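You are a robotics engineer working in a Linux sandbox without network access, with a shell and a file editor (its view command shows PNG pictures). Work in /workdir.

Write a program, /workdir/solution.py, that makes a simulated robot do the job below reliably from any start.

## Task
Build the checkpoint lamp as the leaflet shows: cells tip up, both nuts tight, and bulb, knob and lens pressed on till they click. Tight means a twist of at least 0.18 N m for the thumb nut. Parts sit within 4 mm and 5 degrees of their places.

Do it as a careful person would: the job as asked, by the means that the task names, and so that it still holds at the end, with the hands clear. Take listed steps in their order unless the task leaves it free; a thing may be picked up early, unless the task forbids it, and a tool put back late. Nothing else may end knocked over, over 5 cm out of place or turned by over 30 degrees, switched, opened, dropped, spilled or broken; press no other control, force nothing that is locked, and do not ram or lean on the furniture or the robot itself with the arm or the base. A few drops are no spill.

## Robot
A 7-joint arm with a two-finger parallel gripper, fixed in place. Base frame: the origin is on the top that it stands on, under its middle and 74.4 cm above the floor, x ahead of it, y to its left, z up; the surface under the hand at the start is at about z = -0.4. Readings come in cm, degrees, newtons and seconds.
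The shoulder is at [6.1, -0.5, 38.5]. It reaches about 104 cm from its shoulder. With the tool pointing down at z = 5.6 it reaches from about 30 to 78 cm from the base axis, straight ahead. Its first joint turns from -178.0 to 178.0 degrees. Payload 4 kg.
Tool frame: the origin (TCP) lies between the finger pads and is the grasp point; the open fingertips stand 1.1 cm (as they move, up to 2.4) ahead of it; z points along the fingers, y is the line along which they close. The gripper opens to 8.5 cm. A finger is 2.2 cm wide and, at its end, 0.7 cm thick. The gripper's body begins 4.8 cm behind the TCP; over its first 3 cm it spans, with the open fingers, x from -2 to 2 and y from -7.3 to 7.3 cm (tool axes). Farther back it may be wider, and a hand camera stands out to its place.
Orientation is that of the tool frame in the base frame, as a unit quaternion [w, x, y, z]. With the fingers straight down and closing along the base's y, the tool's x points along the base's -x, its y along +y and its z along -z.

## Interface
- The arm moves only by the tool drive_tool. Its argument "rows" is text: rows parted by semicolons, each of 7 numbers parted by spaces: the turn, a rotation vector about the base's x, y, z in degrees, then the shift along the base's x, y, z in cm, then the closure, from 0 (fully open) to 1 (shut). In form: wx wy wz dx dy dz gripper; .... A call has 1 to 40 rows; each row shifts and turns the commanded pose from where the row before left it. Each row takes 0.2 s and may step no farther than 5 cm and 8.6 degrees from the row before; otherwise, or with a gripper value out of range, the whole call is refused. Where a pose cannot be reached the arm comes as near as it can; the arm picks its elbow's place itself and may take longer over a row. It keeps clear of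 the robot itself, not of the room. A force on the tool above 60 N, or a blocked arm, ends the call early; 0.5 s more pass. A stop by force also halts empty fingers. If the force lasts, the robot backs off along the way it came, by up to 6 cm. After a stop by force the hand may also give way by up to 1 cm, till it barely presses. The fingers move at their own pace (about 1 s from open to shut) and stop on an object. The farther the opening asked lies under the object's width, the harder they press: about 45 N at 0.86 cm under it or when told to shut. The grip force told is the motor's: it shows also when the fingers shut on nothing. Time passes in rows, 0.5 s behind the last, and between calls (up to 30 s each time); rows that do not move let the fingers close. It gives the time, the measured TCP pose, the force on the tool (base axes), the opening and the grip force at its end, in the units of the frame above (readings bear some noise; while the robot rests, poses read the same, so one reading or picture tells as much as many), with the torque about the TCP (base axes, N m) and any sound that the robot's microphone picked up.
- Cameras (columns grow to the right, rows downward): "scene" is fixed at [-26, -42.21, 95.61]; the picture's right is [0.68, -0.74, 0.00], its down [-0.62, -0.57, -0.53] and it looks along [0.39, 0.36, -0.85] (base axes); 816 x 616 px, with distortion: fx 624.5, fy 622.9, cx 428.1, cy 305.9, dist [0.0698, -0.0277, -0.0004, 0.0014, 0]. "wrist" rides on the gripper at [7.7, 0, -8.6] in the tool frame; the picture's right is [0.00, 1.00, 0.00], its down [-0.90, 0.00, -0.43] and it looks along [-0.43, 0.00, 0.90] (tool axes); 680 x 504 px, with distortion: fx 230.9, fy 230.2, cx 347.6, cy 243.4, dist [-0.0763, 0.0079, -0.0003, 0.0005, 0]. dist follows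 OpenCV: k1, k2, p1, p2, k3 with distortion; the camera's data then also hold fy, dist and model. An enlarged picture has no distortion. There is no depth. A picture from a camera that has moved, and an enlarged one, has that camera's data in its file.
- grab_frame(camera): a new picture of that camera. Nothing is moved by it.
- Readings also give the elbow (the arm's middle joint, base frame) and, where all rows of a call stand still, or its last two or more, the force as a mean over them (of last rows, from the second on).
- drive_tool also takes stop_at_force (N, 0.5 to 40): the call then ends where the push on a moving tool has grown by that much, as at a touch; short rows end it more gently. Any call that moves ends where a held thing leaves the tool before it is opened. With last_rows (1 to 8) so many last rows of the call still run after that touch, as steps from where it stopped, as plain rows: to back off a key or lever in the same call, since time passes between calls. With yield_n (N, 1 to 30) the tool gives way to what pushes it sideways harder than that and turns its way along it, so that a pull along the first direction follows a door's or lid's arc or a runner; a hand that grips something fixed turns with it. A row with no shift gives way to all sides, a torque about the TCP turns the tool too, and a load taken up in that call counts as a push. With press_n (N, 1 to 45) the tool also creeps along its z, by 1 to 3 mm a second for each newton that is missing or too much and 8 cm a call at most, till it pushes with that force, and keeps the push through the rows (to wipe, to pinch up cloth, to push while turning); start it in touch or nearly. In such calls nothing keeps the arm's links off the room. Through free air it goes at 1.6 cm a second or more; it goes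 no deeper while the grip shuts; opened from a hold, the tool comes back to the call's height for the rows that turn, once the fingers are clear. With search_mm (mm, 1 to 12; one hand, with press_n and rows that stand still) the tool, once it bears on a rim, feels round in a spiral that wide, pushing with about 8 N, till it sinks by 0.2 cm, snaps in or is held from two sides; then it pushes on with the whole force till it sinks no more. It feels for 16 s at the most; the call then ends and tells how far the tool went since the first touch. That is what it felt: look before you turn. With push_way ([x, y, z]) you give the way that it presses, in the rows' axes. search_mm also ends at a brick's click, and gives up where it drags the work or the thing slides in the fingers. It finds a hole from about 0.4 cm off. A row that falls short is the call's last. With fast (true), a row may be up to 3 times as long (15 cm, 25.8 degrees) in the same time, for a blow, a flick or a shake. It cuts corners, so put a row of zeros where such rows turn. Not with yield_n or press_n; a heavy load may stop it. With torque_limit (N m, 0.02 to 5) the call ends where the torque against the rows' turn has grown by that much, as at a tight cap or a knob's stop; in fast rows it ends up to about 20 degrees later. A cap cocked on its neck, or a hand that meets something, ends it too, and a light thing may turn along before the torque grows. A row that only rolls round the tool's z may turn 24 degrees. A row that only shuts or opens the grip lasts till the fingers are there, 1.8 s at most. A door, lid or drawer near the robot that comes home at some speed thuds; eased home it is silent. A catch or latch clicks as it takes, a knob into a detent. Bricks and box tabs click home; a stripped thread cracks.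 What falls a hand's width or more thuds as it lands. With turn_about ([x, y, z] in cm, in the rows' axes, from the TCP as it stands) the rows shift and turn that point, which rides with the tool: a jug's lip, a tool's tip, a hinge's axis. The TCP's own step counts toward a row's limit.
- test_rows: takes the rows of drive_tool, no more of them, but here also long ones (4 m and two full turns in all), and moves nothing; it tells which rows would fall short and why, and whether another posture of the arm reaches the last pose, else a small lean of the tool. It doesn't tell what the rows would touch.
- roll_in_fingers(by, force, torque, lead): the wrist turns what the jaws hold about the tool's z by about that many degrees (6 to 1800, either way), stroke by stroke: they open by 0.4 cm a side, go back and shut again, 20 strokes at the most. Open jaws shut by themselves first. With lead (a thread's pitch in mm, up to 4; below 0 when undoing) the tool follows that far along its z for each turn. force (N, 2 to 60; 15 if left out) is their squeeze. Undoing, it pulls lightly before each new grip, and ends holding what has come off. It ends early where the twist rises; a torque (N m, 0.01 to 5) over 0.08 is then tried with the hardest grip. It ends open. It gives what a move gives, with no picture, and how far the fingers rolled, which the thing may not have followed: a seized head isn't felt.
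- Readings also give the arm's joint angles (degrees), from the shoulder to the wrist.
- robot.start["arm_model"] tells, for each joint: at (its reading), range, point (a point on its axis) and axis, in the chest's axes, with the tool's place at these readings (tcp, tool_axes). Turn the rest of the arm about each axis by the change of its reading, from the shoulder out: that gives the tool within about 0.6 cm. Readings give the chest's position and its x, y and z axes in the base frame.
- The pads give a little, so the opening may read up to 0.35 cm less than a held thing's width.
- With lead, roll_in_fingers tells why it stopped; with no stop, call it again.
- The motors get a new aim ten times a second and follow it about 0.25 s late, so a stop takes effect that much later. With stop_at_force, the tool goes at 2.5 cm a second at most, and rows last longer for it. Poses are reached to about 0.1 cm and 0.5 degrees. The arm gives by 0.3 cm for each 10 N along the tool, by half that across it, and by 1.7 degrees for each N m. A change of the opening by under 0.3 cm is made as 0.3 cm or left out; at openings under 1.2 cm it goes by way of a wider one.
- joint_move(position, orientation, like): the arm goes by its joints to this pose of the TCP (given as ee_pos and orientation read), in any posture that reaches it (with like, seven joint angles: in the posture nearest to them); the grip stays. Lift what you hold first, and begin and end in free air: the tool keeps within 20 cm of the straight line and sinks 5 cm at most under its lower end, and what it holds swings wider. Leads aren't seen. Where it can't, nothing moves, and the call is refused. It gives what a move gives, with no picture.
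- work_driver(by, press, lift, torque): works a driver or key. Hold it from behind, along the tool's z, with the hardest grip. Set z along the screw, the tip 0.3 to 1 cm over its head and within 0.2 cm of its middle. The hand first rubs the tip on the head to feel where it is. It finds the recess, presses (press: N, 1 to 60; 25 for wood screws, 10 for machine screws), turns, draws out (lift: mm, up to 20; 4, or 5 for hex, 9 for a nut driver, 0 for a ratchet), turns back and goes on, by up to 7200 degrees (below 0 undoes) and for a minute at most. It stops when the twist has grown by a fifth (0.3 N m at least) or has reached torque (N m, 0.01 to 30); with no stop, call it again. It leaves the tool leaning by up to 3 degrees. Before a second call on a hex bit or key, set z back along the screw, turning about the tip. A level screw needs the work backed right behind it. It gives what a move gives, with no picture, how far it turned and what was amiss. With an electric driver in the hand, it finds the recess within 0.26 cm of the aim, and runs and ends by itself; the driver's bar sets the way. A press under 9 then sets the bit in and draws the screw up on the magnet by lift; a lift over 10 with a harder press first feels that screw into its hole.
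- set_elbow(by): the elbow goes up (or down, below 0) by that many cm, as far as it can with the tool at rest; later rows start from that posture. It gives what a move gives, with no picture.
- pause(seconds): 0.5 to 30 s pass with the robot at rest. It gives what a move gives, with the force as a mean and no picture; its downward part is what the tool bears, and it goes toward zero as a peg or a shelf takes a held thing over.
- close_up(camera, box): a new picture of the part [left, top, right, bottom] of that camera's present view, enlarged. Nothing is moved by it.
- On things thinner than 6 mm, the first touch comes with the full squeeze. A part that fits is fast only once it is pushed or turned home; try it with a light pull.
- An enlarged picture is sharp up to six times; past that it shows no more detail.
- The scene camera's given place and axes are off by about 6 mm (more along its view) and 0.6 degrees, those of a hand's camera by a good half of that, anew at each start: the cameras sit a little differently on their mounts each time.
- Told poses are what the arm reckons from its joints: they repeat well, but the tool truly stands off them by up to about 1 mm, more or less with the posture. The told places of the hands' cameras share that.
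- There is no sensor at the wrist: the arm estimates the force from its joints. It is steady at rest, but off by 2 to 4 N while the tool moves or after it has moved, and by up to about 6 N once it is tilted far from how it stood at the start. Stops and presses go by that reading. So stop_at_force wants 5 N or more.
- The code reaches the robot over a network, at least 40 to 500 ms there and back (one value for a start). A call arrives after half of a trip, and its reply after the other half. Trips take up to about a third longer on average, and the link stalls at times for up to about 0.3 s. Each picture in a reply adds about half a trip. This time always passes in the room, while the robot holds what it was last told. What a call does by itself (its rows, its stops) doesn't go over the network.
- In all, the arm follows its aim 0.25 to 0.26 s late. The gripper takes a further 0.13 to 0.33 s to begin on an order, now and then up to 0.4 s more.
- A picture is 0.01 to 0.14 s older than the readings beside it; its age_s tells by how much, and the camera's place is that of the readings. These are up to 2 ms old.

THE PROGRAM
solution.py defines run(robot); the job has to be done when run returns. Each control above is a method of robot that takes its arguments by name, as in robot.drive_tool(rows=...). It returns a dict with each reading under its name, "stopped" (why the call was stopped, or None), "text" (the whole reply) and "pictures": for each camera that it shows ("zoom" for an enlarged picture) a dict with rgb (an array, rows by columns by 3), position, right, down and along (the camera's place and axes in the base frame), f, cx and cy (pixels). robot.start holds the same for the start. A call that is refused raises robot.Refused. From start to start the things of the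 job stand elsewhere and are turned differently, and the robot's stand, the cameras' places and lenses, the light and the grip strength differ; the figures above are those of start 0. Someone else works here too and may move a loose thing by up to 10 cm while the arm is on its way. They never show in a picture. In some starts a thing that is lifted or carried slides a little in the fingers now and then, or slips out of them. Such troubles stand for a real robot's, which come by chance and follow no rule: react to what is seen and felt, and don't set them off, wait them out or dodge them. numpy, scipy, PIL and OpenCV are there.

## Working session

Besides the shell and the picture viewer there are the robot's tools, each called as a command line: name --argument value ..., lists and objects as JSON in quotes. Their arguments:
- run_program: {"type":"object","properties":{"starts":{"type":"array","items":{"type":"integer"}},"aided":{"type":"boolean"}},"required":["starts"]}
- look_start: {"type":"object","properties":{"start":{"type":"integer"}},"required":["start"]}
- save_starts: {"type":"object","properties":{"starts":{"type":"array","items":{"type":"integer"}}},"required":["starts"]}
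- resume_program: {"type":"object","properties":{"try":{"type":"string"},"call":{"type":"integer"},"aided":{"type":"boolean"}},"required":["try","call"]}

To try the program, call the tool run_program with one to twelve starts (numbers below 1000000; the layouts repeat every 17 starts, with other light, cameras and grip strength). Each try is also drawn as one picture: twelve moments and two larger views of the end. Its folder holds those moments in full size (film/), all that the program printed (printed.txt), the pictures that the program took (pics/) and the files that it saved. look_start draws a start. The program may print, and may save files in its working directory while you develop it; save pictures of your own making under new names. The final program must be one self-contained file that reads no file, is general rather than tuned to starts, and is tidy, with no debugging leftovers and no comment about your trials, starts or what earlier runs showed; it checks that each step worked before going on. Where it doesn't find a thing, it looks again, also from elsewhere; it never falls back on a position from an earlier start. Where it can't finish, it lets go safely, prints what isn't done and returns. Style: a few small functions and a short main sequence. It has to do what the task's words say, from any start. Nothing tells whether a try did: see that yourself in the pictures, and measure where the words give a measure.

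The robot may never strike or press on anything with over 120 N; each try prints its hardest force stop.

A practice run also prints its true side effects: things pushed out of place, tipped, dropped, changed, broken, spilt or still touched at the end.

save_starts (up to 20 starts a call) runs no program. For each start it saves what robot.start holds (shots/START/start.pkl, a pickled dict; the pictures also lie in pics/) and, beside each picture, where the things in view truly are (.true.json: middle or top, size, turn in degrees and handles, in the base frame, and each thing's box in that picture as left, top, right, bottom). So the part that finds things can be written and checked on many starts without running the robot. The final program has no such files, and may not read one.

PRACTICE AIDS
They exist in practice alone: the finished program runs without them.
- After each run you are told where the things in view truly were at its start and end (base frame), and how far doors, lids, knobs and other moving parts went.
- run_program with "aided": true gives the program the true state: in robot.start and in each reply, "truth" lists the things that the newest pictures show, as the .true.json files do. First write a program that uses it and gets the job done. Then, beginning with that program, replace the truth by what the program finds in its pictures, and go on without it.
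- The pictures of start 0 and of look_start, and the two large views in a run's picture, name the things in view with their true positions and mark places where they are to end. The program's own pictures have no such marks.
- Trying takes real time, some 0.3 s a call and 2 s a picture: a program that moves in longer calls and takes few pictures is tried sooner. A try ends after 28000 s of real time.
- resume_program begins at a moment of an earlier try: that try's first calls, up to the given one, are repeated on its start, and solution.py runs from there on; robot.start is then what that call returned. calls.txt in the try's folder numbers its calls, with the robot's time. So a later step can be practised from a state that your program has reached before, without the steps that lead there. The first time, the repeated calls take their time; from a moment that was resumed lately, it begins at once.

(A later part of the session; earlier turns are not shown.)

```bash
cd /workdir && sed -n 1,520p src/b.py
```

```text
# ---------------------------------------------------------------- the arm

SHOULDER = np.array([6, 0, 38.5])
UPPER_ARM, FOREARM, HAND = 42.1, 31.4, 31
NEAREST, FARTHEST, HEADINGS = 24.6, 71.5, (-120, 100)
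FULL_OPENING, FINGER_ROOM = 8.53, .8
BARRED = 100  # the cost of a pose that the arm cannot take
DOWN = turn(x=180)
CAMERA = shift(7.65, 0, -8.65) @ turn(y=-25.5) @ turn(z=90)
STAND = [((-13, 12.5), (-13, 22), (0, 10.3)), ((-12, 0), (10, 22), (0, 100))]


def fingertip(opening):
    return np.sqrt(32.5 - (opening / 2 - .6) ** 2) - 3.3


def hand_boxes(opening):
    """Boxes round the fingers, the gripper's body, the camera and the wrist, in the tool frame."""
    pad, tip = opening / 2, fingertip(opening)
    half = [((-1.1, 1.1), (pad, pad + .75), (tip - 1.8, tip)), ((-1.4, 1.4), (pad, pad + 1.6), (tip - 4, tip - 1.6)),
            ((-2, 2), (pad, pad + 3.4), (-6, tip - 4)), ((-2, 2), (0, 6.3 + opening / 8), (-9, -4.8)),
            ((-3.8, 3.8), (0, 4.3), (-12, -7.3)), ((4, 10), (0, 1.5), (-12, -7.8)),
            ((-6, 8), (0, 5), (-18, -12)), ((-6, 6), (0, 6), (-38, -22))]
    return [(x, (side * y[0], side * y[1]), z) for x, y, z in half for side in (1, -1)]


def corners(box):
    return np.array(list(product(*box)))


def hand_points(opening):
    return np.vstack([corners([np.linspace(*span, 3) for span in box]) for box in hand_boxes(opening)])


def wrist(poses):
    return poses[..., :3, 3] - HAND * poses[..., :3, 2] - SHOULDER


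def posture(poses):
    """The joint angles for each pose, with the elbow up and the forearm little twisted."""
    x, y, z = wrist(poses).T
    reach = np.clip(length([x, y, z], axis=0), NEAREST - 5, FARTHEST)
    heading = np.arctan2(y, x)
    bend = np.arccos((reach ** 2 - UPPER_ARM ** 2 - FOREARM ** 2) / (2 * UPPER_ARM * FOREARM))
    lean = np.arctan2(np.hypot(x, y), z) - np.arcsin(FOREARM * np.sin(bend) / reach)
    forearm = Rotation.from_euler('ZY', np.c_[heading, lean + bend])
    hand = np.moveaxis(forearm.inv().as_matrix() @ poses[:, :3, :3], 0, -1)
    twist = np.arctan(hand[1, 2] / (hand[0, 2] + 1e-9))
    flex = np.arctan2(hand[0, 2] * np.cos(twist) + hand[1, 2] * np.sin(twist), hand[2, 2])
    roll = np.arctan2(hand[0, 1] - hand[1, 0], -hand[0, 0] - hand[1, 1]) - twist
    return np.degrees([heading, lean, 0 * x, bend, -twist, flex, -roll]).T


def tool_pose(joints):
    heading, lean, swivel, bend, twist, flex, roll = joints
    upper_arm = shift(*SHOULDER) @ turn(z=heading) @ turn(y=lean) @ shift(z=UPPER_ARM)
    forearm = upper_arm @ turn(z=-swivel) @ turn(y=bend) @ shift(z=FOREARM)
    return forearm @ turn(z=-twist) @ turn(y=flex) @ turn(z=180 - roll) @ shift(z=HAND)


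def postures_between(start, end):
    """Postures on the way from one to another that keep the tool from swinging wide."""
    middle, place = (start + end) / 2, (tool_pose(start) + tool_pose(end))[:3, 3] / 2
    if length(tool_pose(middle)[:3, 3] - place) < 4:
        return []
    carrying = np.eye(7)[[0, 1, 3]]
    middle += optimize.least_squares(lambda change: tool_pose(middle + change @ carrying)[:3, 3] - place,
                                     (-1, -1, -1), bounds=(-30, (30, 30, max(144 - middle[3], 0)))).x @ carrying
    return [*postures_between(start, middle), middle, *postures_between(middle, end)]


def strain(poses):
    """How awkward each pose is for the arm; barred if it, or the way up from it, is out of reach."""
    lean = 1 + poses[:, 2, 2]
    barred = lean > .65
    for height in (16, 12, 9, 6, 3, 0):
        raised = shift(z=height) @ poses
        reach, (twist, flex, roll) = length(wrist(raised), axis=1), posture(raised).T[4:]
        barred |= (reach < NEAREST) | (reach > FARTHEST) | (abs(flex) > 110)
        barred |= (np.maximum(abs(roll), abs(roll + twist)) > 155) | (abs(twist) > 82) & (abs(flex) > 30)
    return BARRED * barred + (roll / 130) ** 4 + (twist / 120) ** 2 + 8 * lean + (lean / .45) ** 4


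def elbow(poses):
    """Where the elbow stands over the table for each pose, and how much room it needs to swing about."""
    heading, lean, _, _, twist, flex, _ = np.radians(posture(poses)).T
    place = SHOULDER[:2] + UPPER_ARM * (np.sin(lean) * [np.cos(heading), np.sin(heading)]).T
    return place, 14 + 20 * abs(np.sin(twist) * np.sin(flex))


def similarity(poses, grip):
    """For each tool pose: 1 if it puts the fingers much where this grip does, 2 if it leans like it too."""
    _, closing, pointing = np.abs((poses[:, :3, :3] * grip[:3, :3]).sum(1)).T
    return (apart(poses[:, :3, 3], grip[:3, 3]) < 3) * (closing > .9) * (1 + (pointing > .97))


def within_reach(pose):
    """The pose, shifted level as little as the arm needs."""
    x, y, z = wrist(pose)
    limits = np.sqrt(np.maximum(np.square((NEAREST, FARTHEST)) - z ** 2, 100))
    factor = np.clip(np.hypot(x, y), *limits) / np.hypot(x, y) - 1
    return shift(factor * x, factor * y) @ pose


def bearing(point):
    x, y = point[:2] - SHOULDER[:2]
    return np.degrees(np.arctan2(y, x)), np.hypot(x, y)


def from_polar(heading, radius, height, lean_x=0, lean_y=0, roll=0):
    place = shift(*SHOULDER[:2]) @ turn(z=heading) @ shift(radius, 0, height)
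    return place @ turn(lean_x, lean_y) @ turn(z=roll) @ DOWN


def to_polar(pose):
    heading, radius = bearing(pose[:3, 3])
    own = turn(z=-heading) @ pose @ DOWN
    roll = np.degrees(np.arctan2(own[1, 0] - own[0, 1], own[0, 0] + own[1, 1]))
    return np.r_[heading, radius, pose[2, 3], difference(turn(z=roll), own)[:2], roll]


def sweep(start, end):
    """Poses from start to end, straight where far from the robot and round it where near."""
    first, last = to_polar(start), to_polar(end)
    change = np.abs(last - first)
    count = int(max((change[0] + length(change[3:5]) + change[5]) / 7,
                    length(difference(start, end)[3:]) / 2.5)) + 1
    poses = []
    for share in np.arange(1, count) / count:
        polar = first + share * (last - first)
        chord = bearing((start + share * (end - start))[:3, 3])[1]
        polar[1] = max(chord, (1 - share) * min(first[1], 32) + share * min(last[1], 32))
        poses.append(within_reach(from_polar(*polar)))
    return poses + [end]


def reaching_lean(radius):
    return -np.clip((radius - 22) / 2, 0, 20)


def upright(pose):
    """A pose over this one without its lean, but for a lean that adds to the reach."""
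    heading, radius, height, _, lean, roll = to_polar(pose)
    plain = from_polar(heading, radius, height, 0, np.clip(lean, reaching_lean(radius), 0), roll)
    x, y, _ = (wrist(pose) - wrist(plain)) / 2
    return within_reach(shift(x, y, .6 * np.hypot(x, y)) @ plain)


def route(start, end):
    """Short stretches of poses: the hand comes upright, crosses over, and leans as it is to end."""
    if len(sweep(start, end)) < 6:
        return [sweep(start, end)]
    crossing = sweep(upright(start), upright(end))
    return [sweep(start, upright(start)), *np.array_split(crossing, len(crossing) // 10 + 1), sweep(upright(end), end)]


def at_height(pose, height):
    return shift(z=height - pose[2, 3]) @ pose


class Arm:
    """The robot with its latest readings and the part that it holds, in the tool frame."""

    def __init__(self, robot):
        self.robot, self.closure, self.clicked = robot, 0, False
        self.held, self.picked_at, self.lost = None, None, {}
        self.read(robot.start)

    def read(self, reply):
        rotation = Rotation.from_quat(np.roll(reply['orientation'], -1))
        self.pose = shift(*reply['ee_pos']) @ turn(*rotation.as_rotvec(degrees=True))
        self.joints, self.opening = np.array(reply['joint angles']), reply['gripper_width']

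    def call(self, control, **arguments):
        """Works one of the robot's controls; tells why it was stopped, if it was."""
        reply = getattr(self.robot, control)(**arguments)
        self.read(reply)
        sounds, stopped = reply['text'].partition('heard:')[2].partition('\n')[0], reply['stopped'] or ''
        self.clicked |= 'snap' in sounds or 'click' in sounds
        if self.held and (self.opening < .3 * self.held.grip_width() or 'left the tool' in stopped):
            self.lost[self.held.kind], self.held = self.pose[:3, 3], None
            raise Failed('it slipped out of the fingers')
        return stopped

    def drive(self, steps, **options):
        rows = [' '.join(f'{value:.4f}' for value in (*step, self.closure)) for step in steps]
        return any(self.call('drive_tool', rows=';'.join(rows[first:first + 40]), **options)
                   for first in range(0, len(rows), 40))

    def steps(self, poses, pace):
        steps = []
        for start, end in zip((self.pose, *poses), poses):
            step = difference(start, end)
            count = int(max(length(step[:3]) / 8.5, length(step[3:]) / pace)) + 1
            steps += [step / count] * count
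        return steps

    def go(self, *poses, pace=3):
        if not all(map(self.is_at, poses)) and self.drive(self.steps(poses, pace)):
            raise Failed('the arm was stopped on its way')

    def swing(self, end):
        """Goes to a pose by the joints, which keeps the elbow up; where that is refused, by rows."""
        last = posture(end[None])[0]
        stations = [(tool_pose(joints), joints) for joints in postures_between(self.joints, last)] + [(end, last)]
        try:
            for pose, joints in stations:
                place, turned = pose[:3, 3], np.roll(Rotation.from_matrix(pose[:3, :3]).as_quat(), 1)
                if self.call('joint_move', position=place.tolist(), orientation=turned.tolist(), like=joints.tolist()):
                    raise Failed('the arm was stopped on its way')
        except self.robot.Refused:
            self.go(*sweep(self.pose, end))

    def feel(self, goal, force=6, pace=.2):
        """Goes toward the goal; tells whether it met something. A true touch stops it twice at one place."""
        for attempt in range(8):
            before = self.pose
            if not self.drive(self.steps([goal], pace), stop_at_force=force):
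                return False
            if attempt and length(difference(before, self.pose)[3:]) < .2:
                break
        return True

    def is_at(self, goal):
        miss = difference(self.pose, goal)
        return length(miss[:3]) < 2 and length(miss[3:]) < .5

    def height_over(self, goal):
        return self.pose[2, 3] - goal[2, 3]

    def raise_elbow(self):
        if abs(self.joints[2]) > 30:
            self.call('set_elbow', by=30)

    def open_to(self, opening):
        self.closure = np.clip(1 - opening / FULL_OPENING, 0, 1)
        self.drive(np.zeros((1, 6)))

    def let_go(self):
        self.held = None
        self.open_to(self.opening + FINGER_ROOM)

    def press(self, force, **options):
        self.drive(np.zeros((10, 6)), press_n=force, push_way=[0, 0, -1], **options)

    def load(self):
        return replace(self.held, pose=self.pose @ self.held.pose)

    def points(self):
        return np.vstack([hand_points(self.opening)] + ([self.held.points()] if self.held else []))


# ---------------------------------------------------------------- the bench

CLUTTER_HEIGHT, LEAFLET_HEIGHT, LOOK_HEIGHT, KIT_RADIUS = 10.5, 30, 30, 60


def disc(radius):
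    return cv2.getStructuringElement(cv2.MORPH_ELLIPSE, (2 * round(radius) + 1,) * 2)


class Table(Chart):
    """The table's level, where it has been seen, where it is bare, and the grips that proved blocked."""

    def __init__(self):
        super().__init__((20, 0), 100, .25)
        self.level, self.tones, self.blocked = -.5, None, []
        self.seen, self.wooden, self.bare = np.full(self.shape, .02), np.zeros(self.shape), np.zeros(self.shape, bool)

    def footprint(self, *clouds):
        mask = np.zeros(self.shape, np.uint8)
        for points in clouds:
            fill(mask, self.project(points), 1)
        return cv2.dilate(mask, disc(3)) > 0

    def hidden(self, view, parts):
        """Where the parts hide the table from a view."""
        eye = view.eye()
        bundles = [piece.points - eye for part in parts for piece in part.pieces()]
        return self.footprint(*(eye + rays * (self.level - eye[2]) / rays[:, 2:] for rays in bundles))

    def update(self, view, lamp):
        image, seen = self.mosaic([view], self.level)
        warmth = cv2.GaussianBlur((image / COLOUR_WEIGHTS)[..., 1:].sum(2), (0, 0), 2)
        plain = steepness(cv2.GaussianBlur(image, (0, 0), .7)) < .3
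        if self.tones is None:
            self.tones = np.percentile(warmth[plain & (seen > .05)], (2, 70))
        newer = (cv2.erode(seen, disc(3)) > .4 * self.seen) & ~self.hidden(view, lamp)
        self.wooden[newer] = np.interp(warmth[newer], self.tones, (0, 1))
        self.bare[newer] = (plain & (self.wooden > .3))[newer]
        self.seen[newer] = np.maximum(seen, self.seen)[newer]

    def depth(self, mask):
        return cv2.distanceTransform(np.uint8(mask), cv2.DIST_L2, 3) * self.step

    def top(self):
        """The table top without the walls, the leaflet and whatever else is not enclosed by it."""
        labels, _ = ndimage.label(self.depth(self.bare & (self.wooden > .48)) > 1.2)
        surely = (self.wooden > .8) & (length(self.places() - SHOULDER[:2], axis=2) < 55)
        roomy = (labels > 0) & (np.bincount(labels.ravel(), surely.ravel())[labels] * self.step ** 2 > 120)
        labels, _ = ndimage.label(self.depth(ndimage.binary_fill_holes(self.depth(~roomy) < 5)) > 3.6)
        return labels == np.bincount(labels.ravel(), minlength=2)[1:].argmax() + 1

    def lookup(self, layer, points):
        columns, rows = np.clip(np.round(self.project(points)), 0, self.shape[0] - 1).astype(int).T
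        return layer[rows, columns].T


class Relief:
    """How high things surely and possibly stand over the table, leaving out the part that is handled."""

    def __init__(self, table, lamp):
        self.table = table
        solid = np.full(table.shape, table.level, np.float32)
        clouds = [piece.points for part in lamp for piece in part.pieces()] + [corners(box) for box in STAND]
        for points in sorted(clouds, key=lambda points: points[:, 2].max()):
            fill(solid, table.project(points), points[:, 2].max())
        for base in lamp[:1]:
            table.bare |= table.footprint(base.points())
        top, near_robot = table.top(), lathe(None, (22, 0), at=SHOULDER).points[:, :2]
        self.wall_distance = table.depth(table.footprint(np.vstack([table.places()[top][::7], near_robot])))
        clutter, beyond = table.depth(~table.bare), table.depth(~top & (solid <= table.level + .1))
        self.sure = np.maximum(solid, table.level + np.minimum(4 * clutter - 1, 2) + np.minimum(1.5 * beyond, 30))
        leaflet = np.interp(self.wall_distance, (5, 25), (LEAFLET_HEIGHT, 0)) * (beyond > 0)
        self.likely = np.maximum(self.sure, table.level + np.maximum(CLUTTER_HEIGHT * (clutter > .3), leaflet))
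        possible = np.maximum(self.likely, table.level + np.minimum(20 * beyond, 60))
        walls = np.where(self.wall_distance > 0, -99., 99.)
        layers = [(walls, 0, 25), (self.sure, 0, 10), (self.sure, .5, 2), (self.sure, 1.5, .4),
                  (possible, .25, 2), (possible, 2, .4)]
        self.layers = [(cv2.dilate(heights, disc(margin / table.step)), weight) for heights, margin, weight in layers]

    def overlap(self, heights, poses, points):
        placed = moved(poses, points)
        return (self.table.lookup(heights, placed) - placed[..., 2]).max(-1)

    def crowding(self, poses, points):
        """How short of room the elbow, the wrist and these points of the tool are at each pose."""
        joints = (elbow(poses), (wrist(poses) + SHOULDER, 10))
        cost = sum(np.maximum(need - self.table.lookup(self.wall_distance, place), 0) ** 2 for place, need in joints)
        return cost + sum(weight * np.log1p(np.maximum(self.overlap(heights, poses, points), 0))
                          for heights, weight in self.layers)

    def cost(self, poses, points):
        blocked = sum(similarity(poses, grip) for grip in self.table.blocked)
        return strain(poses) + self.crowding(poses, points) + 9 * blocked

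    def safe_heights(self, poses, points):
        """For each pose, the tool's height at which these points pass over all that can be passed over."""
        heights = cv2.dilate(self.likely * (self.likely < 50), disc(8))
        return np.minimum(poses[:, 2, 3] + self.overlap(heights, poses, points) + 2.5, 40)


class Bench:
    """All that is known: the arm, the camera's mount, the table, the wide views and the lamp so far."""

    def __init__(self, robot):
        self.arm, self.mount, self.table = Arm(robot), np.eye(4), Table()
        self.views, self.lamp, self.home, self.scale = [], [], None, .97
        self.unchecked = None  # the lamp's newest part as it was held, till it has been checked

    def relief(self):
        return Relief(self.table, self.lamp)

    def deck(self):
        """The part that the next one is put on."""
        return [part for part in self.lamp if part.kind in SLABS][-1]

    def picture(self, box):
        reply = self.arm.robot.close_up(camera='wrist', box=[int(value) for value in box])
        view = View(reply['pictures']['zoom'], self.mount)
        for finger in hand_boxes(self.arm.opening)[:10]:
            view.hide(moved(self.arm.pose, corners(finger)))
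        view.clear = cv2.erode(view.clear, disc(view.f / 100))
        return view

    def close_view(self, part, margin=1.5):
        lens = self.arm.robot.start['pictures']['wrist']
        local = moved(inverse(self.arm.pose @ CAMERA), part.points())
        rays = local[:, :2] / np.maximum(local[:, 2:], 3)
        pixels = rays / (1 - lens['dist'][0] * (rays ** 2).sum(1))[:, None] * lens['f'] + (lens['cx'], lens['cy'])
        size = np.array(lens['rgb'].shape[1::-1])
        share = np.clip(((np.ptp(pixels, axis=0) + 2 * margin * lens['f'] / local[:, 2].mean()) / size).max(), .2, 1)
        corner = np.clip((pixels.min(0) + pixels.max(0) - share * size) / 2, 0, (1 - share) * size)
        view = self.picture([*corner, *corner + share * size])
        if self.arm.held and self.arm.held.kind is not part.kind:
            view.hide(self.arm.load().points())
        return view

    def wide_views(self):
        views = [self.picture(box) for box in ((0, 0, 420, 311), (260, 0, 680, 311))]
        for view in views:
            if self.arm.held:
                view.hide(self.arm.load().points())
            self.table.update(view, self.lamp)
        self.views = [view for view in self.views if length(view.eye() - views[0].eye()) > 12] + views
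        return views

    def forget(self, points):
        """Blanks what the kept views show round these points, because it has changed."""
        for view in self.views:
            view.hide(points)

    def travel(self, goal):
        """Up, across over everything, and down to the goal; the last way down feels for obstacles."""
        arm = self.arm
        way = np.concatenate([[arm.pose], *route(arm.pose, goal)])
        safe = self.relief().safe_heights(way, arm.points()).max()
        start, end = (within_reach(at_height(pose, max(safe, pose[2, 3]))) for pose in (arm.pose, goal))
        arm.go(start)
        arm.raise_elbow()
        for stretch in route(start, end):
            if not arm.is_at(stretch[-1]):
                arm.swing(stretch[-1])
        if not arm.is_at(goal):
            arm.feel(goal, 10, pace=1)
        if not arm.is_at(goal):
            self.table.blocked.append(goal)
            raise Failed('the arm did not get there')

    def approach(self, pose):
        """Goes to a pose to look from, or as near to it as the walls and the leaflet allow."""
        relief, points = self.relief(), self.arm.points()
        offsets = [side * way for side in (1, -1) for way in (0, 1, 2, 4, 6, 8, 11, 14, 18, 22, 28, 36, 46)]
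        poses = np.array([shift(x, y) @ pose for x, y in product(offsets, offsets)])
        heights = np.maximum(relief.safe_heights(poses, points), pose[2, 3])
        poses = np.array([within_reach(at_height(*pair)) for pair in zip(poses, heights)])
        poses = poses[[HEADINGS[0] - 1 < bearing(place)[0] < HEADINGS[1] + 1 for place in poses[:, :3, 3]]]
        self.travel(poses[np.argmin(relief.crowding(poses, points) + length((poses - pose)[:, :3, 3], axis=1) / 8)])

    def look_over(self, point):
        heading, radius = bearing(point)
        heading, radius = np.clip(heading, *HEADINGS), np.clip(radius - 8, 29 if heading > 70 else 22, 68)
        self.approach(within_reach(from_polar(heading, radius, LOOK_HEIGHT, 0, reaching_lean(radius))))
        return self.wide_views()

    def look_at(self, part, tool, distance=22, slant=20):
        """A close view of the part, with the hand turned like the given tool pose."""
        self.approach(viewpoint(part, tool, distance, slant, self.arm.held))
        return self.close_view(part)


def above(part, roll=0):
    return from_polar(*bearing(part.middle()), LOOK_HEIGHT, roll=roll)


def viewpoint(part, tool, distance, slant, held=None):
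    """The tool's pose from which the camera sees the part at that slant, past the fingers and their load."""
    limit = 40 if not held else -6 if held.kind in (COVER, LENS) else 5
    angle = np.clip(np.degrees(np.arcsin(tool[2, 0])) + slant, -8, limit)
    place = part.middle() - tool[:3, :3] @ (CAMERA[:3, 3] + distance * turn(y=-angle)[:3, 2])
    return shift(*place - tool[:3, 3]) @ tool


# ---------------------------------------------------------------- looking for parts

CLOSE_SCORE, SURE_SCORE, GOOD_SCORE, FAIR_SCORE = .38, .34, .25, .17
HAVE_LOOKALIKES = (CELL, NUT, KNOB)
HANDY_SPOTS = np.array([from_polar(*polar, 0)[:3, 3] for polar in product(range(-100, 93, 8), range(32, 60, 5))])


def find(views, kind, scale, level, centre, radius, allowed, tips=(0,)):
    """The best match for a part that rests at this level in one of these ways, or None."""
    found = []
    for tipped in tips:
        shapes = resting_ways(kind, scale, level, tipped)
        near = [seed for seed in seeds(views, shapes, centre, radius) if apart(seed.middle(), centre) < radius]
        for seed in list(filter(allowed, near))[:6]:
            found += [measure(views, way) for way in likely_ways(views, seed)]
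    return best_of(found)


def find_loose(bench, views, kind, centre, radius, ruled_out=()):
    """The best match on the table; a part that has fallen may also lie any way up, or on the lamp."""
    table, deck = bench.table, bench.deck()
    off_table = table.depth(~table.top())
    taken = [*ruled_out, *(part.middle() for part in bench.lamp[bench.lamp.index(deck):] if part.kind is not BASE)]

    def is_new(part):
        return all(apart(part.middle(), spot) > 2 for spot in taken)

    def is_over_lamp(part):
        return (np.abs(moved(inverse(deck.pose), part.middle())[0, :2]) < (10.5, 6)).all()

    def is_on_lamp(part):
        return is_new(part) and is_over_lamp(part)

    def is_on_table(part):
        return is_new(part) and not is_over_lamp(part) and table.lookup(off_table, part.points()).min() < 2

    if kind not in bench.arm.lost or kind is COVER:
        return find(views, kind, bench.scale, table.level, centre, radius, is_on_table, [90 * (kind is BULB)])
    deck_level = deck.at(0, 0, BASE_DECK if deck.kind is BASE else COVER_DECK)[2, 3]
    return best_of(find(views, kind, bench.scale, level, centre, radius, allowed, kind.rests)
                   for level, allowed in ((table.level, is_on_table), (deck_level, is_on_lamp)))


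def unseen_spots(table, views, centre, radius, visited):
    """The places of the table round the centre that none of these views shows well."""
    chart = Chart(centre, radius, 4)
    grid = np.dstack([chart.places(), np.zeros(chart.shape)])
    seen = np.max([sight(view, grid) for view in views], axis=0)
    inside = (table.lookup(table.depth(table.top()), grid) > 4) & (apart(grid, centre) < radius)
    return [spot for spot in grid[inside & (seen < .35)]
            if abs(bearing(spot)[0]) < 115 and all(apart(spot, old) > 12 for old in visited)]


def side_spot(table, spot):
    """A second place to look from: about 15 cm off the first, with open table between it and the spot."""
    heading, radius = bearing(spot)
    baseline = apart(HANDY_SPOTS, from_polar(heading, max(radius, 30), 0)[:3, 3])
    room = np.minimum(table.depth(table.top()), 15) + np.minimum(table.depth(table.bare), 4)
    openness = table.lookup(room, HANDY_SPOTS) + table.lookup(room, (HANDY_SPOTS + 2 * spot) / 3)
    return HANDY_SPOTS[np.argmax(openness - (baseline - 15) ** 2 / 4)]


def confirm(bench, guess):
    """The part at a guessed place as new views from two sides show it, or None. Small fallen parts get a close look."""
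    kind, spot = guess.kind, guess.middle()
```

```bash
cd /workdir && sed -n 521,1030p src/b.py
```

```text
    views = bench.look_over(side_spot(bench.table, spot)) + bench.look_over(spot)
    part = find_loose(bench, views, kind, spot, 4)
    if not part or part.score < GOOD_SCORE:
        return None
    doubtful = kind in HAVE_LOOKALIKES and part.score < SURE_SCORE
    if kind in bench.arm.lost and (doubtful or kind in (NUT, KNOB)):
        bench.arm.open_to(FULL_OPENING)
        closer = way_up([bench.look_at(part, above(part, roll), 20, 35) for roll in (-50, 50)], part)
        if closer.score > CLOSE_SCORE:
            return closer
    return None if doubtful else part


def locate(bench, kind):
    """Goes to the likely places for a loose part, then to those not yet seen in this search, then to doubtful ones."""
    centre, older = bench.lamp[0].middle(), bench.views[:-2]
    last_seen = bench.arm.lost.get(kind, centre)
    radius = max(KIT_RADIUS, apart(last_seen, centre) + 20)
    ruled_out, visited = [], []
    for _ in range(24):
        newer = [view for view in bench.views if view not in older]
        guess = find_loose(bench, newer if visited else bench.views, kind, centre, radius, ruled_out)
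        spots = unseen_spots(bench.table, newer, centre, radius - 10, visited)
        if guess and guess.score > (GOOD_SCORE if spots else FAIR_SCORE):
            if part := confirm(bench, guess):
                return part
            ruled_out.append(guess.middle())
        elif spots:
            visited.append(min(spots, key=lambda spot: apart(spot, last_seen)))
            bench.look_over(visited[-1])
        else:
            break
    bench.arm.lost[kind] = last_seen
    raise Failed('it is nowhere to be seen')


def survey(bench):
    """Rises over everything, looks round and finds the base."""
    arm = bench.arm
    heading = bearing(arm.pose[:3, 3])[0]
    arm.go(at_height(arm.pose, 45))
    arm.go(shift(*from_polar(heading, 34, 45)[:3, 3] - arm.pose[:3, 3]) @ arm.pose)
    for side in (1, 0, -1):
        arm.swing(from_polar(np.copysign(25, heading) * side, 28, 45))
        bench.wide_views()
    shapes = resting_ways(BASE, bench.scale, bench.table.level, 0)
    found = []
    for seed in seeds(bench.views, shapes, (35, 0), 55)[:4]:
        found.append(fit(best_views(bench.views, seed)[:1], seed, [X, Y, Z, YAW], reaches=(1, .6, .4, .2, .1)))
    if not found:
        raise Failed('the base is nowhere to be seen')
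    bench.lamp = [best_of(found)]


def calibrate(bench):
    """Views the base from all sides; that gives the camera's mount, the kit's size and the table's level."""
    base = bench.lamp[0]
    views = bench.look_over(base.middle())
    base = fit(bench.views, base, [X, Y, Z, YAW, SIZE], reaches=(1, 1, .6, .4))
    bench.table.bare |= bench.table.hidden(views[0], [base])
    relief, rolls = bench.relief(), np.arange(-150, 151, 10)
    for wish, tilt, distance in ((-90, 0, 20), (-90, 30, 26), (-90, -30, 24), (0, 0, 21), (90, -30, 24),
                                 (90, 30, 26), (90, 0, 20), (140, 0, 30)):
        tools = [above(base, roll) @ turn(y=tilt) for roll in rolls]
        poses = np.array([within_reach(viewpoint(base, tool, distance, 8)) for tool in tools])
        costs = relief.cost(poses, hand_points(FULL_OPENING)) + np.abs(rolls - wish) / 20
        if costs.min() < 20:
            views.append(bench.look_at(base, poses[costs.argmin()], distance, 8))
    base = fit(views, base, [X, Y, Z, YAW, SIZE, *MOUNT], reaches=(1.5, 1, 1, .6, .4, .25, .15, .1, .1))
    if base.score < .45:
        raise Failed('the base could not be measured')
    bench.lamp, bench.scale, bench.table.level = [base], base.scale, base.pose[2, 3]


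def sight_lamp(bench, roll=0):
    """Measures where the lamp stands now; looks for it from above if it has been moved."""
    for enough in (.55, .45, .35):
        deck = bench.deck()
        others = [part for part in bench.lamp if part is not deck]
        view = bench.look_at(deck, above(deck, roll), 26, 8)
        found = fit([view], deck, [X, Y, YAW], others, reaches=(2, 1.5, 1, 1, .5, .3, .15, .1))
        settled = found.score > enough
        if not settled:
            views = bench.look_over(deck.middle())
            found = find(views, deck.kind, bench.scale, deck.pose[2, 3], deck.middle(), 15, None)
            if not found or found.score < FAIR_SCORE:
                continue
            found = found if found.pose[:3, 0] @ deck.pose[:3, 0] > 0 else swivelled(found, 180)
        bench.lamp = [replace(part, pose=found.pose @ inverse(deck.pose) @ part.pose) for part in bench.lamp]
        if settled:
            return
    raise Failed('the lamp could not be measured')


# ---------------------------------------------------------------- picking and placing

DETOUR_COST, MOST_SLIDE = 8, 1.3
Plan = namedtuple('Plan', 'cost part pick put')


def grips(part):
    """Tool poses that pinch the part, clear of its shoulder and of what it rests on.

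    There is one array of them for each angle between the tool and the part.
    """
    hold, axis = part.kind.hold, part.pose[:3, 2]
    centre, ahead = part.grip_point() @ turn(x=hold.cant), fingertip(part.grip_width())
    room = centre[2, 3] - part.lowest() - .17
    for tilt in hold.tilts:
        poses = []
        for spin in hold.spins:
            pose = centre @ turn(z=spin) @ DOWN @ turn(y=tilt)
            lean, cant, steep = pose[2, 0], abs(pose[2, 1]), -pose[2, 2]
            if steep > .35 and cant < .1:
                across = lean * (.55 if room > .8 else 1)
                spare = room - abs(lean) * (1.1 - abs(across))
                tip = pose @ shift(across, 0, min(hold.depth * part.scale, spare / steep))
                lowest = moved(inverse(part.pose) @ tip, np.array([(-1.1, 0, 0), (1.1, 0, 0)]))[:, 2].min()
                poses.append(shift(*axis * max(hold.shoulder * part.scale + .2 - lowest, 0)) @ tip @ shift(z=-ahead))
        if poses:
            yield np.array(poses)


def fallen_holds(part):
    """A fallen part with each way to pinch it: the lens by its rim, anything else as usual or by its two ends."""
    if part.kind is LENS:
        rim = Hold(.3, .55, 1.6, spins=(0, 180), tilts=tuple(range(145, 216, 5)))
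        return [part.held_by(replace(rim, offset=side)) for side in (4.1, -4.1)]
    size = max(piece.points[:, 2].max() for piece in part.kind.pieces)
    return [part, part.held_by(Hold(size / 2, size, part.kind.hold.depth, cant=90, spins=(0, 180)))]


def open_hand(part):
    return hand_points(part.grip_width() + FINGER_ROOM)


def plans(relief, part, goals, extra=0):
    """For each way to hold the part: the best tool poses to pick it and to put it at one of the goals."""
    is_round = part.kind not in SLABS and not (part.kind.hold.offset or part.kind.hold.cant)
    for picks in grips(part):
        costs = relief.cost(picks, open_hand(part))
        for k in np.argsort(costs)[:1 if is_round else None]:
            hold = inverse(part.pose) @ picks[k]
            puts = goals @ turn(z=-is_round * np.degrees(np.arctan2(hold[0, 1], -hold[1, 1]))) @ hold
            more = relief.cost(puts, open_hand(part)) + extra
            yield Plan(costs[k] + more.min(), part, picks[k], puts[more.argmin()])


def cheapest(options):
    return min(options, key=lambda plan: plan.cost, default=Plan(np.inf, None, None, None))


def seats(bench, kind, spot):
    """The poses in which a part may be let go at a spot of the lamp; the cover's pin has to be within reach."""
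    seat = shift(z=kind.drop) @ bench.deck().at(*spot)
    if kind is COVER:
        handy = min(NEAREST + 2, bearing(seat[:3, 3])[1])
        return np.array([way for way in (seat, seat @ turn(z=180)) if bearing((way @ shift(*PIN))[:3, 3])[1] > handy])
    return np.array([seat @ turn(z=spin) for spin in kind.hold.spins])


def prospects(relief, part, places, goals):
    """For each pose of the part on its side: how awkward it would be to right it at one of the goals."""
    regrips = [shift(z=part.kind.hold.height) @ turn(z=spin) @ DOWN @ turn(y=tilt) @ shift(z=-2)
               for spin, tilt in ((180, -45), (180, -55), (0, 55))]
    return np.min([relief.cost(places @ regrip, open_hand(part)) + relief.cost(goals @ regrip, open_hand(part)).min()
                   for regrip in regrips], axis=0)


def free_places(bench, relief, part, tipped, goals):
    """The best poses in the open to set the part down in, tipped by that much, and their costs."""
    table, radius = bench.table, length(part.points() - part.middle(), axis=1).max()
    room = table.lookup(table.depth(relief.likely < table.level + .5), HANDY_SPOTS) - radius
    margin = table.lookup(table.depth(table.top()), HANDY_SPOTS)
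    way = apart(HANDY_SPOTS, part.middle()) + apart(HANDY_SPOTS, bench.lamp[0].middle())
    costs = way / 20 + 10 * np.maximum(1 - room, 0) - np.minimum(room, 4) - np.minimum(margin, 16) / 2
    costs += np.maximum(apart(HANDY_SPOTS, bench.lamp[0].middle()) - KIT_RADIUS + 10, 0) ** 2
    spots = np.argsort(costs)[:30]
    rests = [resting(part.kind, part.scale, table.level, tipped, yaw).pose for yaw in range(0, 360, 15)]
    places = np.array([shift(*spot) @ rest for spot in HANDY_SPOTS[spots] for rest in rests])
    costs = np.repeat(costs[spots] - costs.min(), len(rests))
    if tipped == 90:
        costs += prospects(relief, part, places, goals)
    best = np.argsort(costs)[:144]
    if tipped:
        return np.vstack([places[best], places[best] @ turn(z=180)]), np.tile(costs[best], 2)
    return places[best], costs[best]


def detours(bench, relief, part, goals):
    """Plans toward a better grip: the part is stood up, or laid on its side, or moved into the open as it is."""
    kind, tipped, ways = part.kind, part.tipped(), []
    if tipped <= 90 and kind is not BULB:
        ways.append((0, 1, [part]))
    if tipped >= 90 or kind is BULB:
        ways.append((70 if kind is RING and tipped > 90 else 90, .5 if kind is BULB else 3, fallen_holds(part)))
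    if tipped == 180:
        ways.append((180, 9, [part]))
    for put_tipped, trouble, holds in ways:
        places, costs = free_places(bench, relief, part, put_tipped, goals)
        for held in holds:
            yield from plans(relief, held, places, costs + trouble * DETOUR_COST)


def direct_plans(relief, part, goals):
    """Plans that take the part straight to its seat. Only cells and the bulb may be righted on the way."""
    may_lean = part.kind in (CELL, BULB) or not (part.kind is NUT or part.tipped())
    return [plan for plan in plans(relief, part, goals) if may_lean or plan.put[2, 2] < -.999]


def descend(arm, goal, heights):
    """Goes down over the goal by stages, aiming anew at each; tells whether it met something."""
    return any(arm.feel(shift(z=height) @ goal) for height in heights)


def pick(bench, part, tool):
    """Measures the part once more from just over it and grips it. A grip counts as blocked till it has worked."""
    arm, width = bench.arm, part.grip_width()
    top = part.points()[:, 2].max() - moved(tool, open_hand(part))[:, 2].min()
    arm.open_to(width + FINGER_ROOM)
    bench.table.blocked.append(tool)
    bench.travel(shift(z=top + 1.2) @ tool)
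    view = bench.close_view(part)
    found = measure([view], part)
    if found.score < .12 or length(found.middle() - part.middle()) > .7:
        raise Failed('it is no longer where it was seen')
    if part.is_lying():
        found = fit([view, *bench.views[-2:]], part, [X, Y, Z, YAW])
    tool = found.pose @ inverse(part.pose) @ tool
    closing, flat = tool[:3, 1], np.cross(tool[:3, 1], (0, 0, 1))
    for sidestep in (0 * flat, .35 * closing, -.35 * closing, .5 * flat, -.5 * flat):
        descend(arm, shift(*sidestep) @ tool, (top + .4, .3, 0))
        if arm.height_over(tool) < .35:
            break
    else:
        raise Failed('the hand met something beside it')
    arm.open_to(0)
    if abs(arm.opening - width) > .35:
        raise Failed('the fingers did not close on it')
    held = replace(found, pose=inverse(arm.pose) @ found.pose)
    arm.held, arm.picked_at = replace(held, pose=shift(y=-held.grip_point()[1, 3]) @ held.pose), arm.pose
    bench.table.blocked.pop()
    bench.forget(found.points())


def set_down(bench, tool):
    arm = bench.arm
    bench.travel(shift(z=2) @ tool)
    if not arm.feel(shift(z=-1.5) @ tool):
        raise Failed('there is nothing to set it on')
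    arm.let_go()
    arm.feel(within_reach(arm.pose @ shift(z=-2.5)), pace=1)


def look_again(bench):
    """Looks anew at the place where the hand has been."""
    place = at_height(bench.arm.pose, 0)
    bench.forget(moved(place, lathe(None, (13, 0), (13, 6)).points))
    bench.look_over(place[:3, 3])


def tall_neighbours(bench, part):
    """The lens if it stands near the part: it is the one loose part that reaches up to the gripper's body."""
    lens = part.kind is not LENS and find_loose(bench, bench.views, LENS, part.middle(), 30)
    return [lens] if lens and lens.score > FAIR_SCORE else []


def fetch(bench, kind, spot):
    """Takes a part so that it can be put on its spot; tells the tool's pose there."""
    for detours_made in range(5):
        part = locate(bench, kind)
        bench.table.bare |= bench.table.hidden(bench.views[-1], [part])
        relief = Relief(bench.table, bench.lamp + tall_neighbours(bench, part))
        goals = seats(bench, kind, spot)
        direct, roundabout = cheapest(direct_plans(relief, part, goals)), cheapest(detours(bench, relief, part, goals))
        if direct.cost < min(roundabout.cost + 20 * detours_made, BARRED):
            pick(bench, part, direct.pick)
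            return direct.put
        if roundabout.cost > BARRED:
            raise Failed('the hand cannot get at it')
        pick(bench, roundabout.part, roundabout.pick)
        set_down(bench, roundabout.put)
        look_again(bench)
    raise Failed('it could not be gripped as needed')


def cover_in_hand(bench):
    """The held cover as the camera sees it; it can turn round its socket between the fingers."""
    arm = bench.arm
    seen = fit([bench.close_view(arm.load(), 1)], arm.load(), [X, Y, Z, YAW], reaches=(1, .5, .3, .2, .1))
    if seen.score < .4:
        raise Failed('it has slid in the fingers')
    return replace(arm.held, pose=arm.held.pose @ turn(z=difference(arm.load().pose, seen.pose)[2]))


def stud_offset(bench, spot, tool):
    """How far the stud stands off the middle of its hole in the cover."""
    stud = Part(STUD, bench.deck().at(*spot), bench.scale)
    found = fit([bench.look_at(stud, tool, 18)], stud, [X, Y], reaches=(.25, .15, .1, .05))
    return (found.pose - stud.pose)[:3, 3]


def aim(bench, spot, tool):
    """The tool's pose, turned much like the given one, that puts the held part on its spot."""
    arm, kind = bench.arm, bench.arm.held.kind
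    if kind is COVER:
        bench.travel(shift(z=kind.entry + 3) @ tool)
        arm.held = cover_in_hand(bench)
    else:
        sight_lamp(bench, to_polar(tool)[5])
    goals = seats(bench, kind, spot) @ inverse(arm.held.pose)
    if kind is NUT:
        goals = shift(*stud_offset(bench, spot, tool)) @ goals
    return min(goals, key=lambda goal: length(difference(goal, tool)[:3]))


def insert(bench, goal):
    """Lowers the held part till it bears, and feels round for its seat if it bears too early."""
    arm, kind = bench.arm, bench.arm.held.kind
    entry = kind.entry * bench.scale - kind.drop
    bench.travel(shift(z=entry + 2) @ goal)
    arm.clicked = False
    touched = descend(arm, goal, (entry + 1.2, entry + .7, entry + .3, 0 if kind.drop else -.8))
    if not touched and not kind.drop:
        raise Failed('it met no seat')
    entered = min(.75 * entry, MOST_SLIDE)
    if arm.height_over(goal) > entered:
        arm.press(10, search_mm=4)
    if arm.height_over(goal) > (MOST_SLIDE if kind is LENS else entered):
        raise Failed('it does not go in')


def leave(bench):
    bench.arm.let_go()


def push_on_top(bench, part):
    """Presses on the middle of a part's top with the shut fingers."""
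    arm, top = bench.arm, part.points()[:, 2].max()
    tools = np.array([from_polar(*bearing(part.middle()), top, 0, lean, roll) @ shift(z=-fingertip(0))
                      for lean in range(-15, 16, 5) for roll in range(-120, 121, 20)])
    tool = tools[bench.relief().cost(tools, hand_points(0)).argmin()]
    bench.travel(shift(z=1.5) @ tool)
    arm.open_to(0)
    descend(arm, tool, (1, -.5))
    for force in (32, 45, 45):
        if not arm.clicked and arm.height_over(tool) > -.4:
            arm.press(force)


def click_home(bench):
    """Presses the part till it clicks: gently in the grip, then from above, since it would slide in the fingers."""
    arm, part, origin = bench.arm, bench.lamp[-1], bench.arm.picked_at
    if arm.held and not arm.clicked:
        arm.press(20)
    arm.let_go()
    if not arm.clicked:
        push_on_top(bench, part)
    if not arm.clicked:
        pick(bench, part, part.pose @ inverse(bench.unchecked.pose))
        arm.picked_at = origin
        raise Failed('it does not click')


def screw_tight(bench):
    """Rolls the nut down to well over the twist that is needed; asks for less if the pads keep slipping.

    Each stroke begins at the same pose, so that the hand cannot wander and drag the lamp along.
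    """
    arm, nut = bench.arm, bench.lamp[-1]
    grip = shift(z=.3) @ nut.pose @ inverse(bench.unchecked.pose)
    if not arm.held:
        arm.open_to(nut.grip_width() + 2 * FINGER_ROOM)
        bench.travel(grip)
    start, arm.held = at_height(arm.pose, grip[2, 3]) @ turn(z=-70), None
    for angle, torque in [(70, .35)] + 27 * [(140, .35)] + 12 * [(140, .25)]:
        stopped = arm.call('roll_in_fingers', by=angle, force=15, torque=torque, lead=1.25)
        arm.closure = 1 - (nut.grip_width() + 1.2) / FULL_OPENING
        if stopped:
            break
        arm.go(start)
    if 'torque asked' not in stopped:
        raise Failed('it does not come tight')


def sits(bench, slack):
    """Looks whether the lamp's newest part sits on its place, from other sides too if need be."""
    *others, part = bench.lamp
    looks = (measure([bench.look_at(part, above(part, roll), 26)], part, others) for roll in (0, 80, -80))
    return any(seen.score > FAIR_SCORE and length(seen.middle() - part.middle()) < slack for seen in looks)


def install(bench, kind, spot, fasten):
    """Puts a part on, fastens it and checks it. One that an earlier attempt has left on its place stays there."""
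    slack = .35 if fasten is leave else .6
    if bench.unchecked and not sits(bench, slack):
        bench.lamp, bench.unchecked = bench.lamp[:-1], None
    if not bench.unchecked:
        goal = aim(bench, spot, fetch(bench, kind, spot))
        insert(bench, goal)
        bench.unchecked = bench.arm.held
        bench.lamp.append(Part(kind, shift(z=-kind.drop) @ goal @ bench.unchecked.pose, bench.scale))
    fasten(bench)
    sight_lamp(bench)
    if not sits(bench, slack):
        raise Failed('it does not sit on its place')
    bench.unchecked = None
    bench.table.blocked.clear()


def stud_room(poses, scale):
    """How far both studs stand beyond the nearest place that an upright hand can reach."""
    studs = moved(poses, np.array([(*stud, 0) for stud in STUDS]) * scale)
    return length((studs - SHOULDER)[..., :2], axis=-1).min(-1) - NEAREST


def better_place(bench):
    """A pose for the base with more room at the studs, close to the one in which it was found if that will do."""
    small = np.array([move for move in product(np.arange(-4, 4.1, .5), np.arange(-4, 4.1, .5), range(-24, 25, 4))
                      if length(move[:2]) < 4.1])
    goals = np.array([shift(x, y) @ bench.home @ turn(z=yaw) for x, y, yaw in (*small, *3 * small)])
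    effort = length(small / (1, 1, 6), axis=1) ** 2 / 3
    lack = np.interp(stud_room(goals, bench.scale), (-8, 0, 2, 3.2), (400, 40, 2.4, 0))
    foot = corners([np.linspace(-12.7, 12.7, 18), np.linspace(-8.2, 8.2, 12), [.5]]) * bench.scale
    crowding = (bench.table.lookup(Relief(bench.table, []).sure, moved(goals, foot)) > bench.table.level + .5).sum(1)
    return goals[np.argmin(lack + 2 * crowding + np.r_[effort, 45 + effort])]


def slide_base(bench, goal):
    """Slides the base with two fingers that stand loosely in its bores; a second pull takes up the arm's give."""
    arm, base = bench.arm, bench.lamp[0]
    plan = cheapest(plan for plan in plans(Relief(bench.table, []), base, goal[None]) if plan.pick[2, 2] < -.9)
    arm.open_to(base.grip_width() + 1.8)
    bench.travel(shift(z=3) @ plan.pick)
    if fit([bench.close_view(base)], base, [X, Y]).score < .4 or descend(arm, plan.pick, (2, 0)):
        raise Failed('it is no longer where it was seen')
    arm.open_to(base.grip_width() + .35)
    arm.feel(plan.put, 30)
    arm.feel(plan.put, 30)
    arm.open_to(base.grip_width() + 1.8)
    bench.lamp = [replace(base, pose=goal)]
    sight_lamp(bench)


def find_base(bench):
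    survey(bench)
    calibrate(bench)
    bench.home = bench.lamp[0].pose


def make_room(bench):
    if stud_room(bench.lamp[0].pose, bench.scale) < 1.8:
        slide_base(bench, better_place(bench))
    if stud_room(bench.lamp[0].pose, bench.scale) < 0:
        raise Failed('its studs are too near the robot')


def free_hand(bench):
    """Lets go; what the hand has lifted goes back to where it was taken."""
    arm = bench.arm
    if arm.held and length(difference(arm.pose, arm.picked_at)[3:]) > .5:
        set_down(bench, arm.picked_at)
    else:
        arm.let_go()


def recover(bench):
    """Frees the hand, and rises to look at what has happened."""
    free_hand(bench)
    look_again(bench)
    if bench.home is not None:
        with suppress(Failed):
            sight_lamp(bench)


def persist(bench, name, step, *arguments):
    """Tries a step till it works; tells whether it did."""
    for attempt in range(10):
        try:
            if attempt:
                recover(bench)
            step(bench, *arguments)
            return True
        except (Failed, bench.arm.robot.Refused) as failure:
            print(f'{name}: {failure}')
    return False


def withdraw(bench):
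    free_hand(bench)
    bench.travel(from_polar(0, 30, 40))


STEPS = [('finding the base', find_base),
         ('placing the base', make_room),
         *[('cell', install, CELL, (*bore, 1.8), leave) for bore in BORES],
         ('cover', install, COVER, (0, 0, BASE_DECK), leave),
         *[('thumb nut', install, NUT, (*stud, COVER_DECK), screw_tight) for stud in STUDS],
         ('reflector ring', install, RING, (0, 0, COVER_DECK), leave),
         ('bulb', install, BULB, (0, 0, 4.56), click_home),
         ('knob', install, KNOB, (*PIN, COVER_DECK), click_home),
         ('lens', install, LENS, (0, 0, COVER_DECK), click_home)]


def run(robot):
    bench, steps = Bench(robot), list(STEPS)
    while steps and persist(bench, *steps[0]):
        steps.pop(0)
    persist(bench, 'hand', withdraw)
    print('Not done: ' + ', '.join(step[0] for step in steps) if steps else 'The lamp is built.')
```

```bash
cd /workdir && cat src/hooks.py && mkdir -p old/v12 && cp src/a.py src/b.py old/v12/ && ls old && du -sh runs && df -h /workdir | tail -1
```

```text
# ======== development hooks
import time as _t, pickle as _pk, traceback as _tb, os as _os
np.set_printoptions(precision=2, suppress=True, linewidth=200)
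_LOG = open('log.txt', 'w'); _S = dict(n=0, t0=_t.time(), k=0, depth=0, clock=0)
def log(*a): print(f"[{_S['n']} {_S['clock']:.0f}s]", *a, file=_LOG, flush=True)
def _d(x):
    if isinstance(x, Part): return f"<{x.kind.name} {x.pose[:3,3]} z{x.pose[:3,2].round(3).tolist()} yaw{np.degrees(np.arctan2(x.pose[1,0],x.pose[0,0])):.1f} s{x.scale:.3f} sc{x.score:.2f}>"
    if isinstance(x, Plan): return 'none' if x.pick is None else f"<plan {x.cost:.1f}{' ENDS' * bool(x.part.kind.hold.cant) + ' RIM' * bool(x.part.kind.hold.offset)} {to_polar(x.pick).round().tolist()} {to_polar(x.put).round().tolist()}>"
    if isinstance(x, Kind): return x.name
    if isinstance(x, np.ndarray) and x.shape == (4, 4): return f"{x[:3,3]}{to_polar(x)[3:].round(1).tolist()}"
    if isinstance(x, (np.ndarray, tuple, float, int, str, bool)): return str(x)[:90]
    return ''
def _wrap(name):
    f = globals()[name]
    def g(*a, **k):
        try: r = f(*a, **k)
        except Failed as e: log(name, 'FAILED', e); raise
        log(name, *[_d(x) for x in a if isinstance(x, Kind)], '->', _d(r)); return r
    globals()[name] = g
for _n in 'push_on_top find_loose locate cheapest pick cover_in_hand stud_offset aim insert calibrate better_place slide_base sits sight_lamp recover'.split():
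    if _n in globals(): _wrap(_n)
_vi = View.__init__
def _vinit(self, picture, mount): _vi(self, picture, mount); self.rgb = picture['rgb']; self.n = _S['n']
View.__init__ = _vinit
_fit = fit
def fit(views, part, free, *a, **k):
    r = _fit(views, part, free, *a, **k)
    if views[-1].f > 420 or len(free) > 3 or (len(views) == 1 and part.kind in (BASE, COVER) and views[0].n == _S['n']):
        if not _S.get('quiet'): log('  fit', _d(r), 'd', difference(part.pose, r.pose), ('mount %s' % difference(np.eye(4), views[0].mount)) if len(free) > 8 else '')
        v = views[-1]; im = np.ascontiguousarray(np.uint8(v.rgb)[..., ::-1]); im[v.clear == 0] //= 2
        for p in r.pieces(): cv2.polylines(im, [np.int32(cv2.convexHull(np.float32(v.project(p.points))) * 16)], True, (0, 255, 0), 1, cv2.LINE_AA, 4)
        cv2.imwrite(f"fit{v.n:04d}_{part.kind.name.split()[-1]}.jpg", im)
    return r
_wu = way_up
def way_up(*a):
    _S['quiet'] = True; r = _wu(*a); _S['quiet'] = False; log('way_up', _d(r)); return r
_me = measure
def measure(views, part, *a):
    r = _me(views, part, *a)
    if len(views) == 1: log('  measure', part.kind.name, 'score %.2f' % r.score)
    return r
class _Robot:
    def __init__(s, r): s.r = r; s.start = r.start; s.Refused = r.Refused
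    def __getattr__(s, name):
        def call(**k):
            
            try: r = getattr(s.r, name)(**k)
            except s.Refused as e: log('   . REFUSED', name, np.round(k.get('position', 0)), np.round(k.get('like', 0)), str(e)[:40]); raise
            _S['n'] += 1; _S['clock'] = r.get('clock', _S['clock'])
            if 'ee_pos' in r and name != 'close_up':
                std = ('clock', 'ee_pos', 'orientation', 'contact_f', 'ft_t', 'gripper_', 'joint', 'elbow', 'chest', 'mean force', 'truth')
                log('   .', name[:5], k['rows'].count(';') + 1 if 'rows' in k else '', *[f'{a[:6]}={b}' for a, b in k.items() if a in ('stop_at_force', 'press_n', 'search_mm', 'by', 'torque')], r['ee_pos'], 'F', r['contact_force'], 'Tz', r['ft_torque'][2], 'w', r['gripper_width'], 'q', [round(q) for q in r['joint angles']], ' / '.join(l[:170] for l in r['text'].split('\n') if not l.startswith(std)).replace('the force on the tool changed by as much as was asked; the commanded pose now lies on the row\'s line, as far along as the tool got', 'TOUCH'))
            bn = _S.get('bench')
            if r.get('truth'): _S['truth'] = r['truth']
            if name == 'close_up' and r.get('truth') and bn and _S.get('kind') in bn.arm.lost: _pk.dump((r['truth'], bn.arm.pose, bn.arm.opening, {**r['pictures']['zoom'], 'rgb': cv2.imencode('.png', np.uint8(r['pictures']['zoom']['rgb']))[1]}), open(f"view{_S['n']:04d}.pkl", 'wb'))
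            if name == 'close_up' and r.get('truth') and bn and bn.arm.held:
                m = bn.arm.load().middle(); t = min(r['truth'], key=lambda t: length(t['centre'] - m) if 'centre' in t else 99)
                log('  TRUE', t['name'], 'off', t['centre'] - m, 'tool', bn.arm.pose[:3, :3].T @ (t['centre'] - m), 'tilt', t.get('tilt'), 'yaw', t.get('yaw'), _d(bn.arm.load())[-30:])
            return r
        return call
_bi = Bench.__init__
def _binit(self, robot): _bi(self, robot); _S['bench'] = self
Bench.__init__ = _binit
def _map(tag):
    b = _S['bench']; r = b.relief(); im = np.uint8(np.clip(np.dstack([r.layers[4][0] * 6, r.sure * 12, ~b.table.bare * 160]), 0, 255))
    cv2.imwrite(f'map{_S["n"]:04d}_{tag}.png', im.transpose(1, 0, 2)[::-1, ::-1][100:560])
_inst = install
def install(bench, kind, *a):
    _S['kind'] = kind
    _map(kind.name.split()[-1]); log('==== install', kind.name, 'real', round(_t.time() - _S['t0']), 'cpu', round(_t.process_time()))
    _pk.dump(dict(mount=bench.mount, scale=bench.scale, level=bench.table.level, warm=None, wooden=np.uint8(bench.table.wooden * 255), bare=np.packbits(bench.table.bare), lamp=[(p.kind.name, p.pose) for p in bench.lamp]), open(f"state{_S['n']:04d}.pkl", 'wb'))
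    return _inst(bench, kind, *a)
STEPS = [(s[0], install if s[1] is _inst else s[1], *s[2:]) for s in STEPS]
_loc = locate
def locate(bench, kind):
    p = _loc(bench, kind); m = p.middle()
    t = min(_S.get('truth') or [{}], key=lambda t: length(t['centre'] - m) if 'centre' in t else 99)
    if t: log('  LOCATED', kind.name, 'tipped', p.tipped(), 'score %.2f' % p.score, 'true', t['name'], 'tilt', t.get('tilt'), 'off', t['centre'] - m)
    return p
import builtins as _b; _print = _b.print
def print(*a, **k):
    if 'file' not in k:
        log('PRINT', *a); a = (_S['n'], *a)
        if 'DROP' in a[1]: return
    _print(*a, **k)
_run = run
def run(robot):
    try: _run(_Robot(robot))
    except Exception: log(_tb.format_exc()); print(_tb.format_exc()[-300:])
    import resource; log('end real', round(_t.time() - _S['t0']), 'cpu', round(_t.process_time()), 'MB', resource.getrusage(resource.RUSAGE_SELF).ru_maxrss // 1000)
v10
v11
v12
v2
v3
v4
v5
v6
v7
v8
v8b
v9
v9b
15G	runs
/dev/vda        252G   18G   64G  22% /
```

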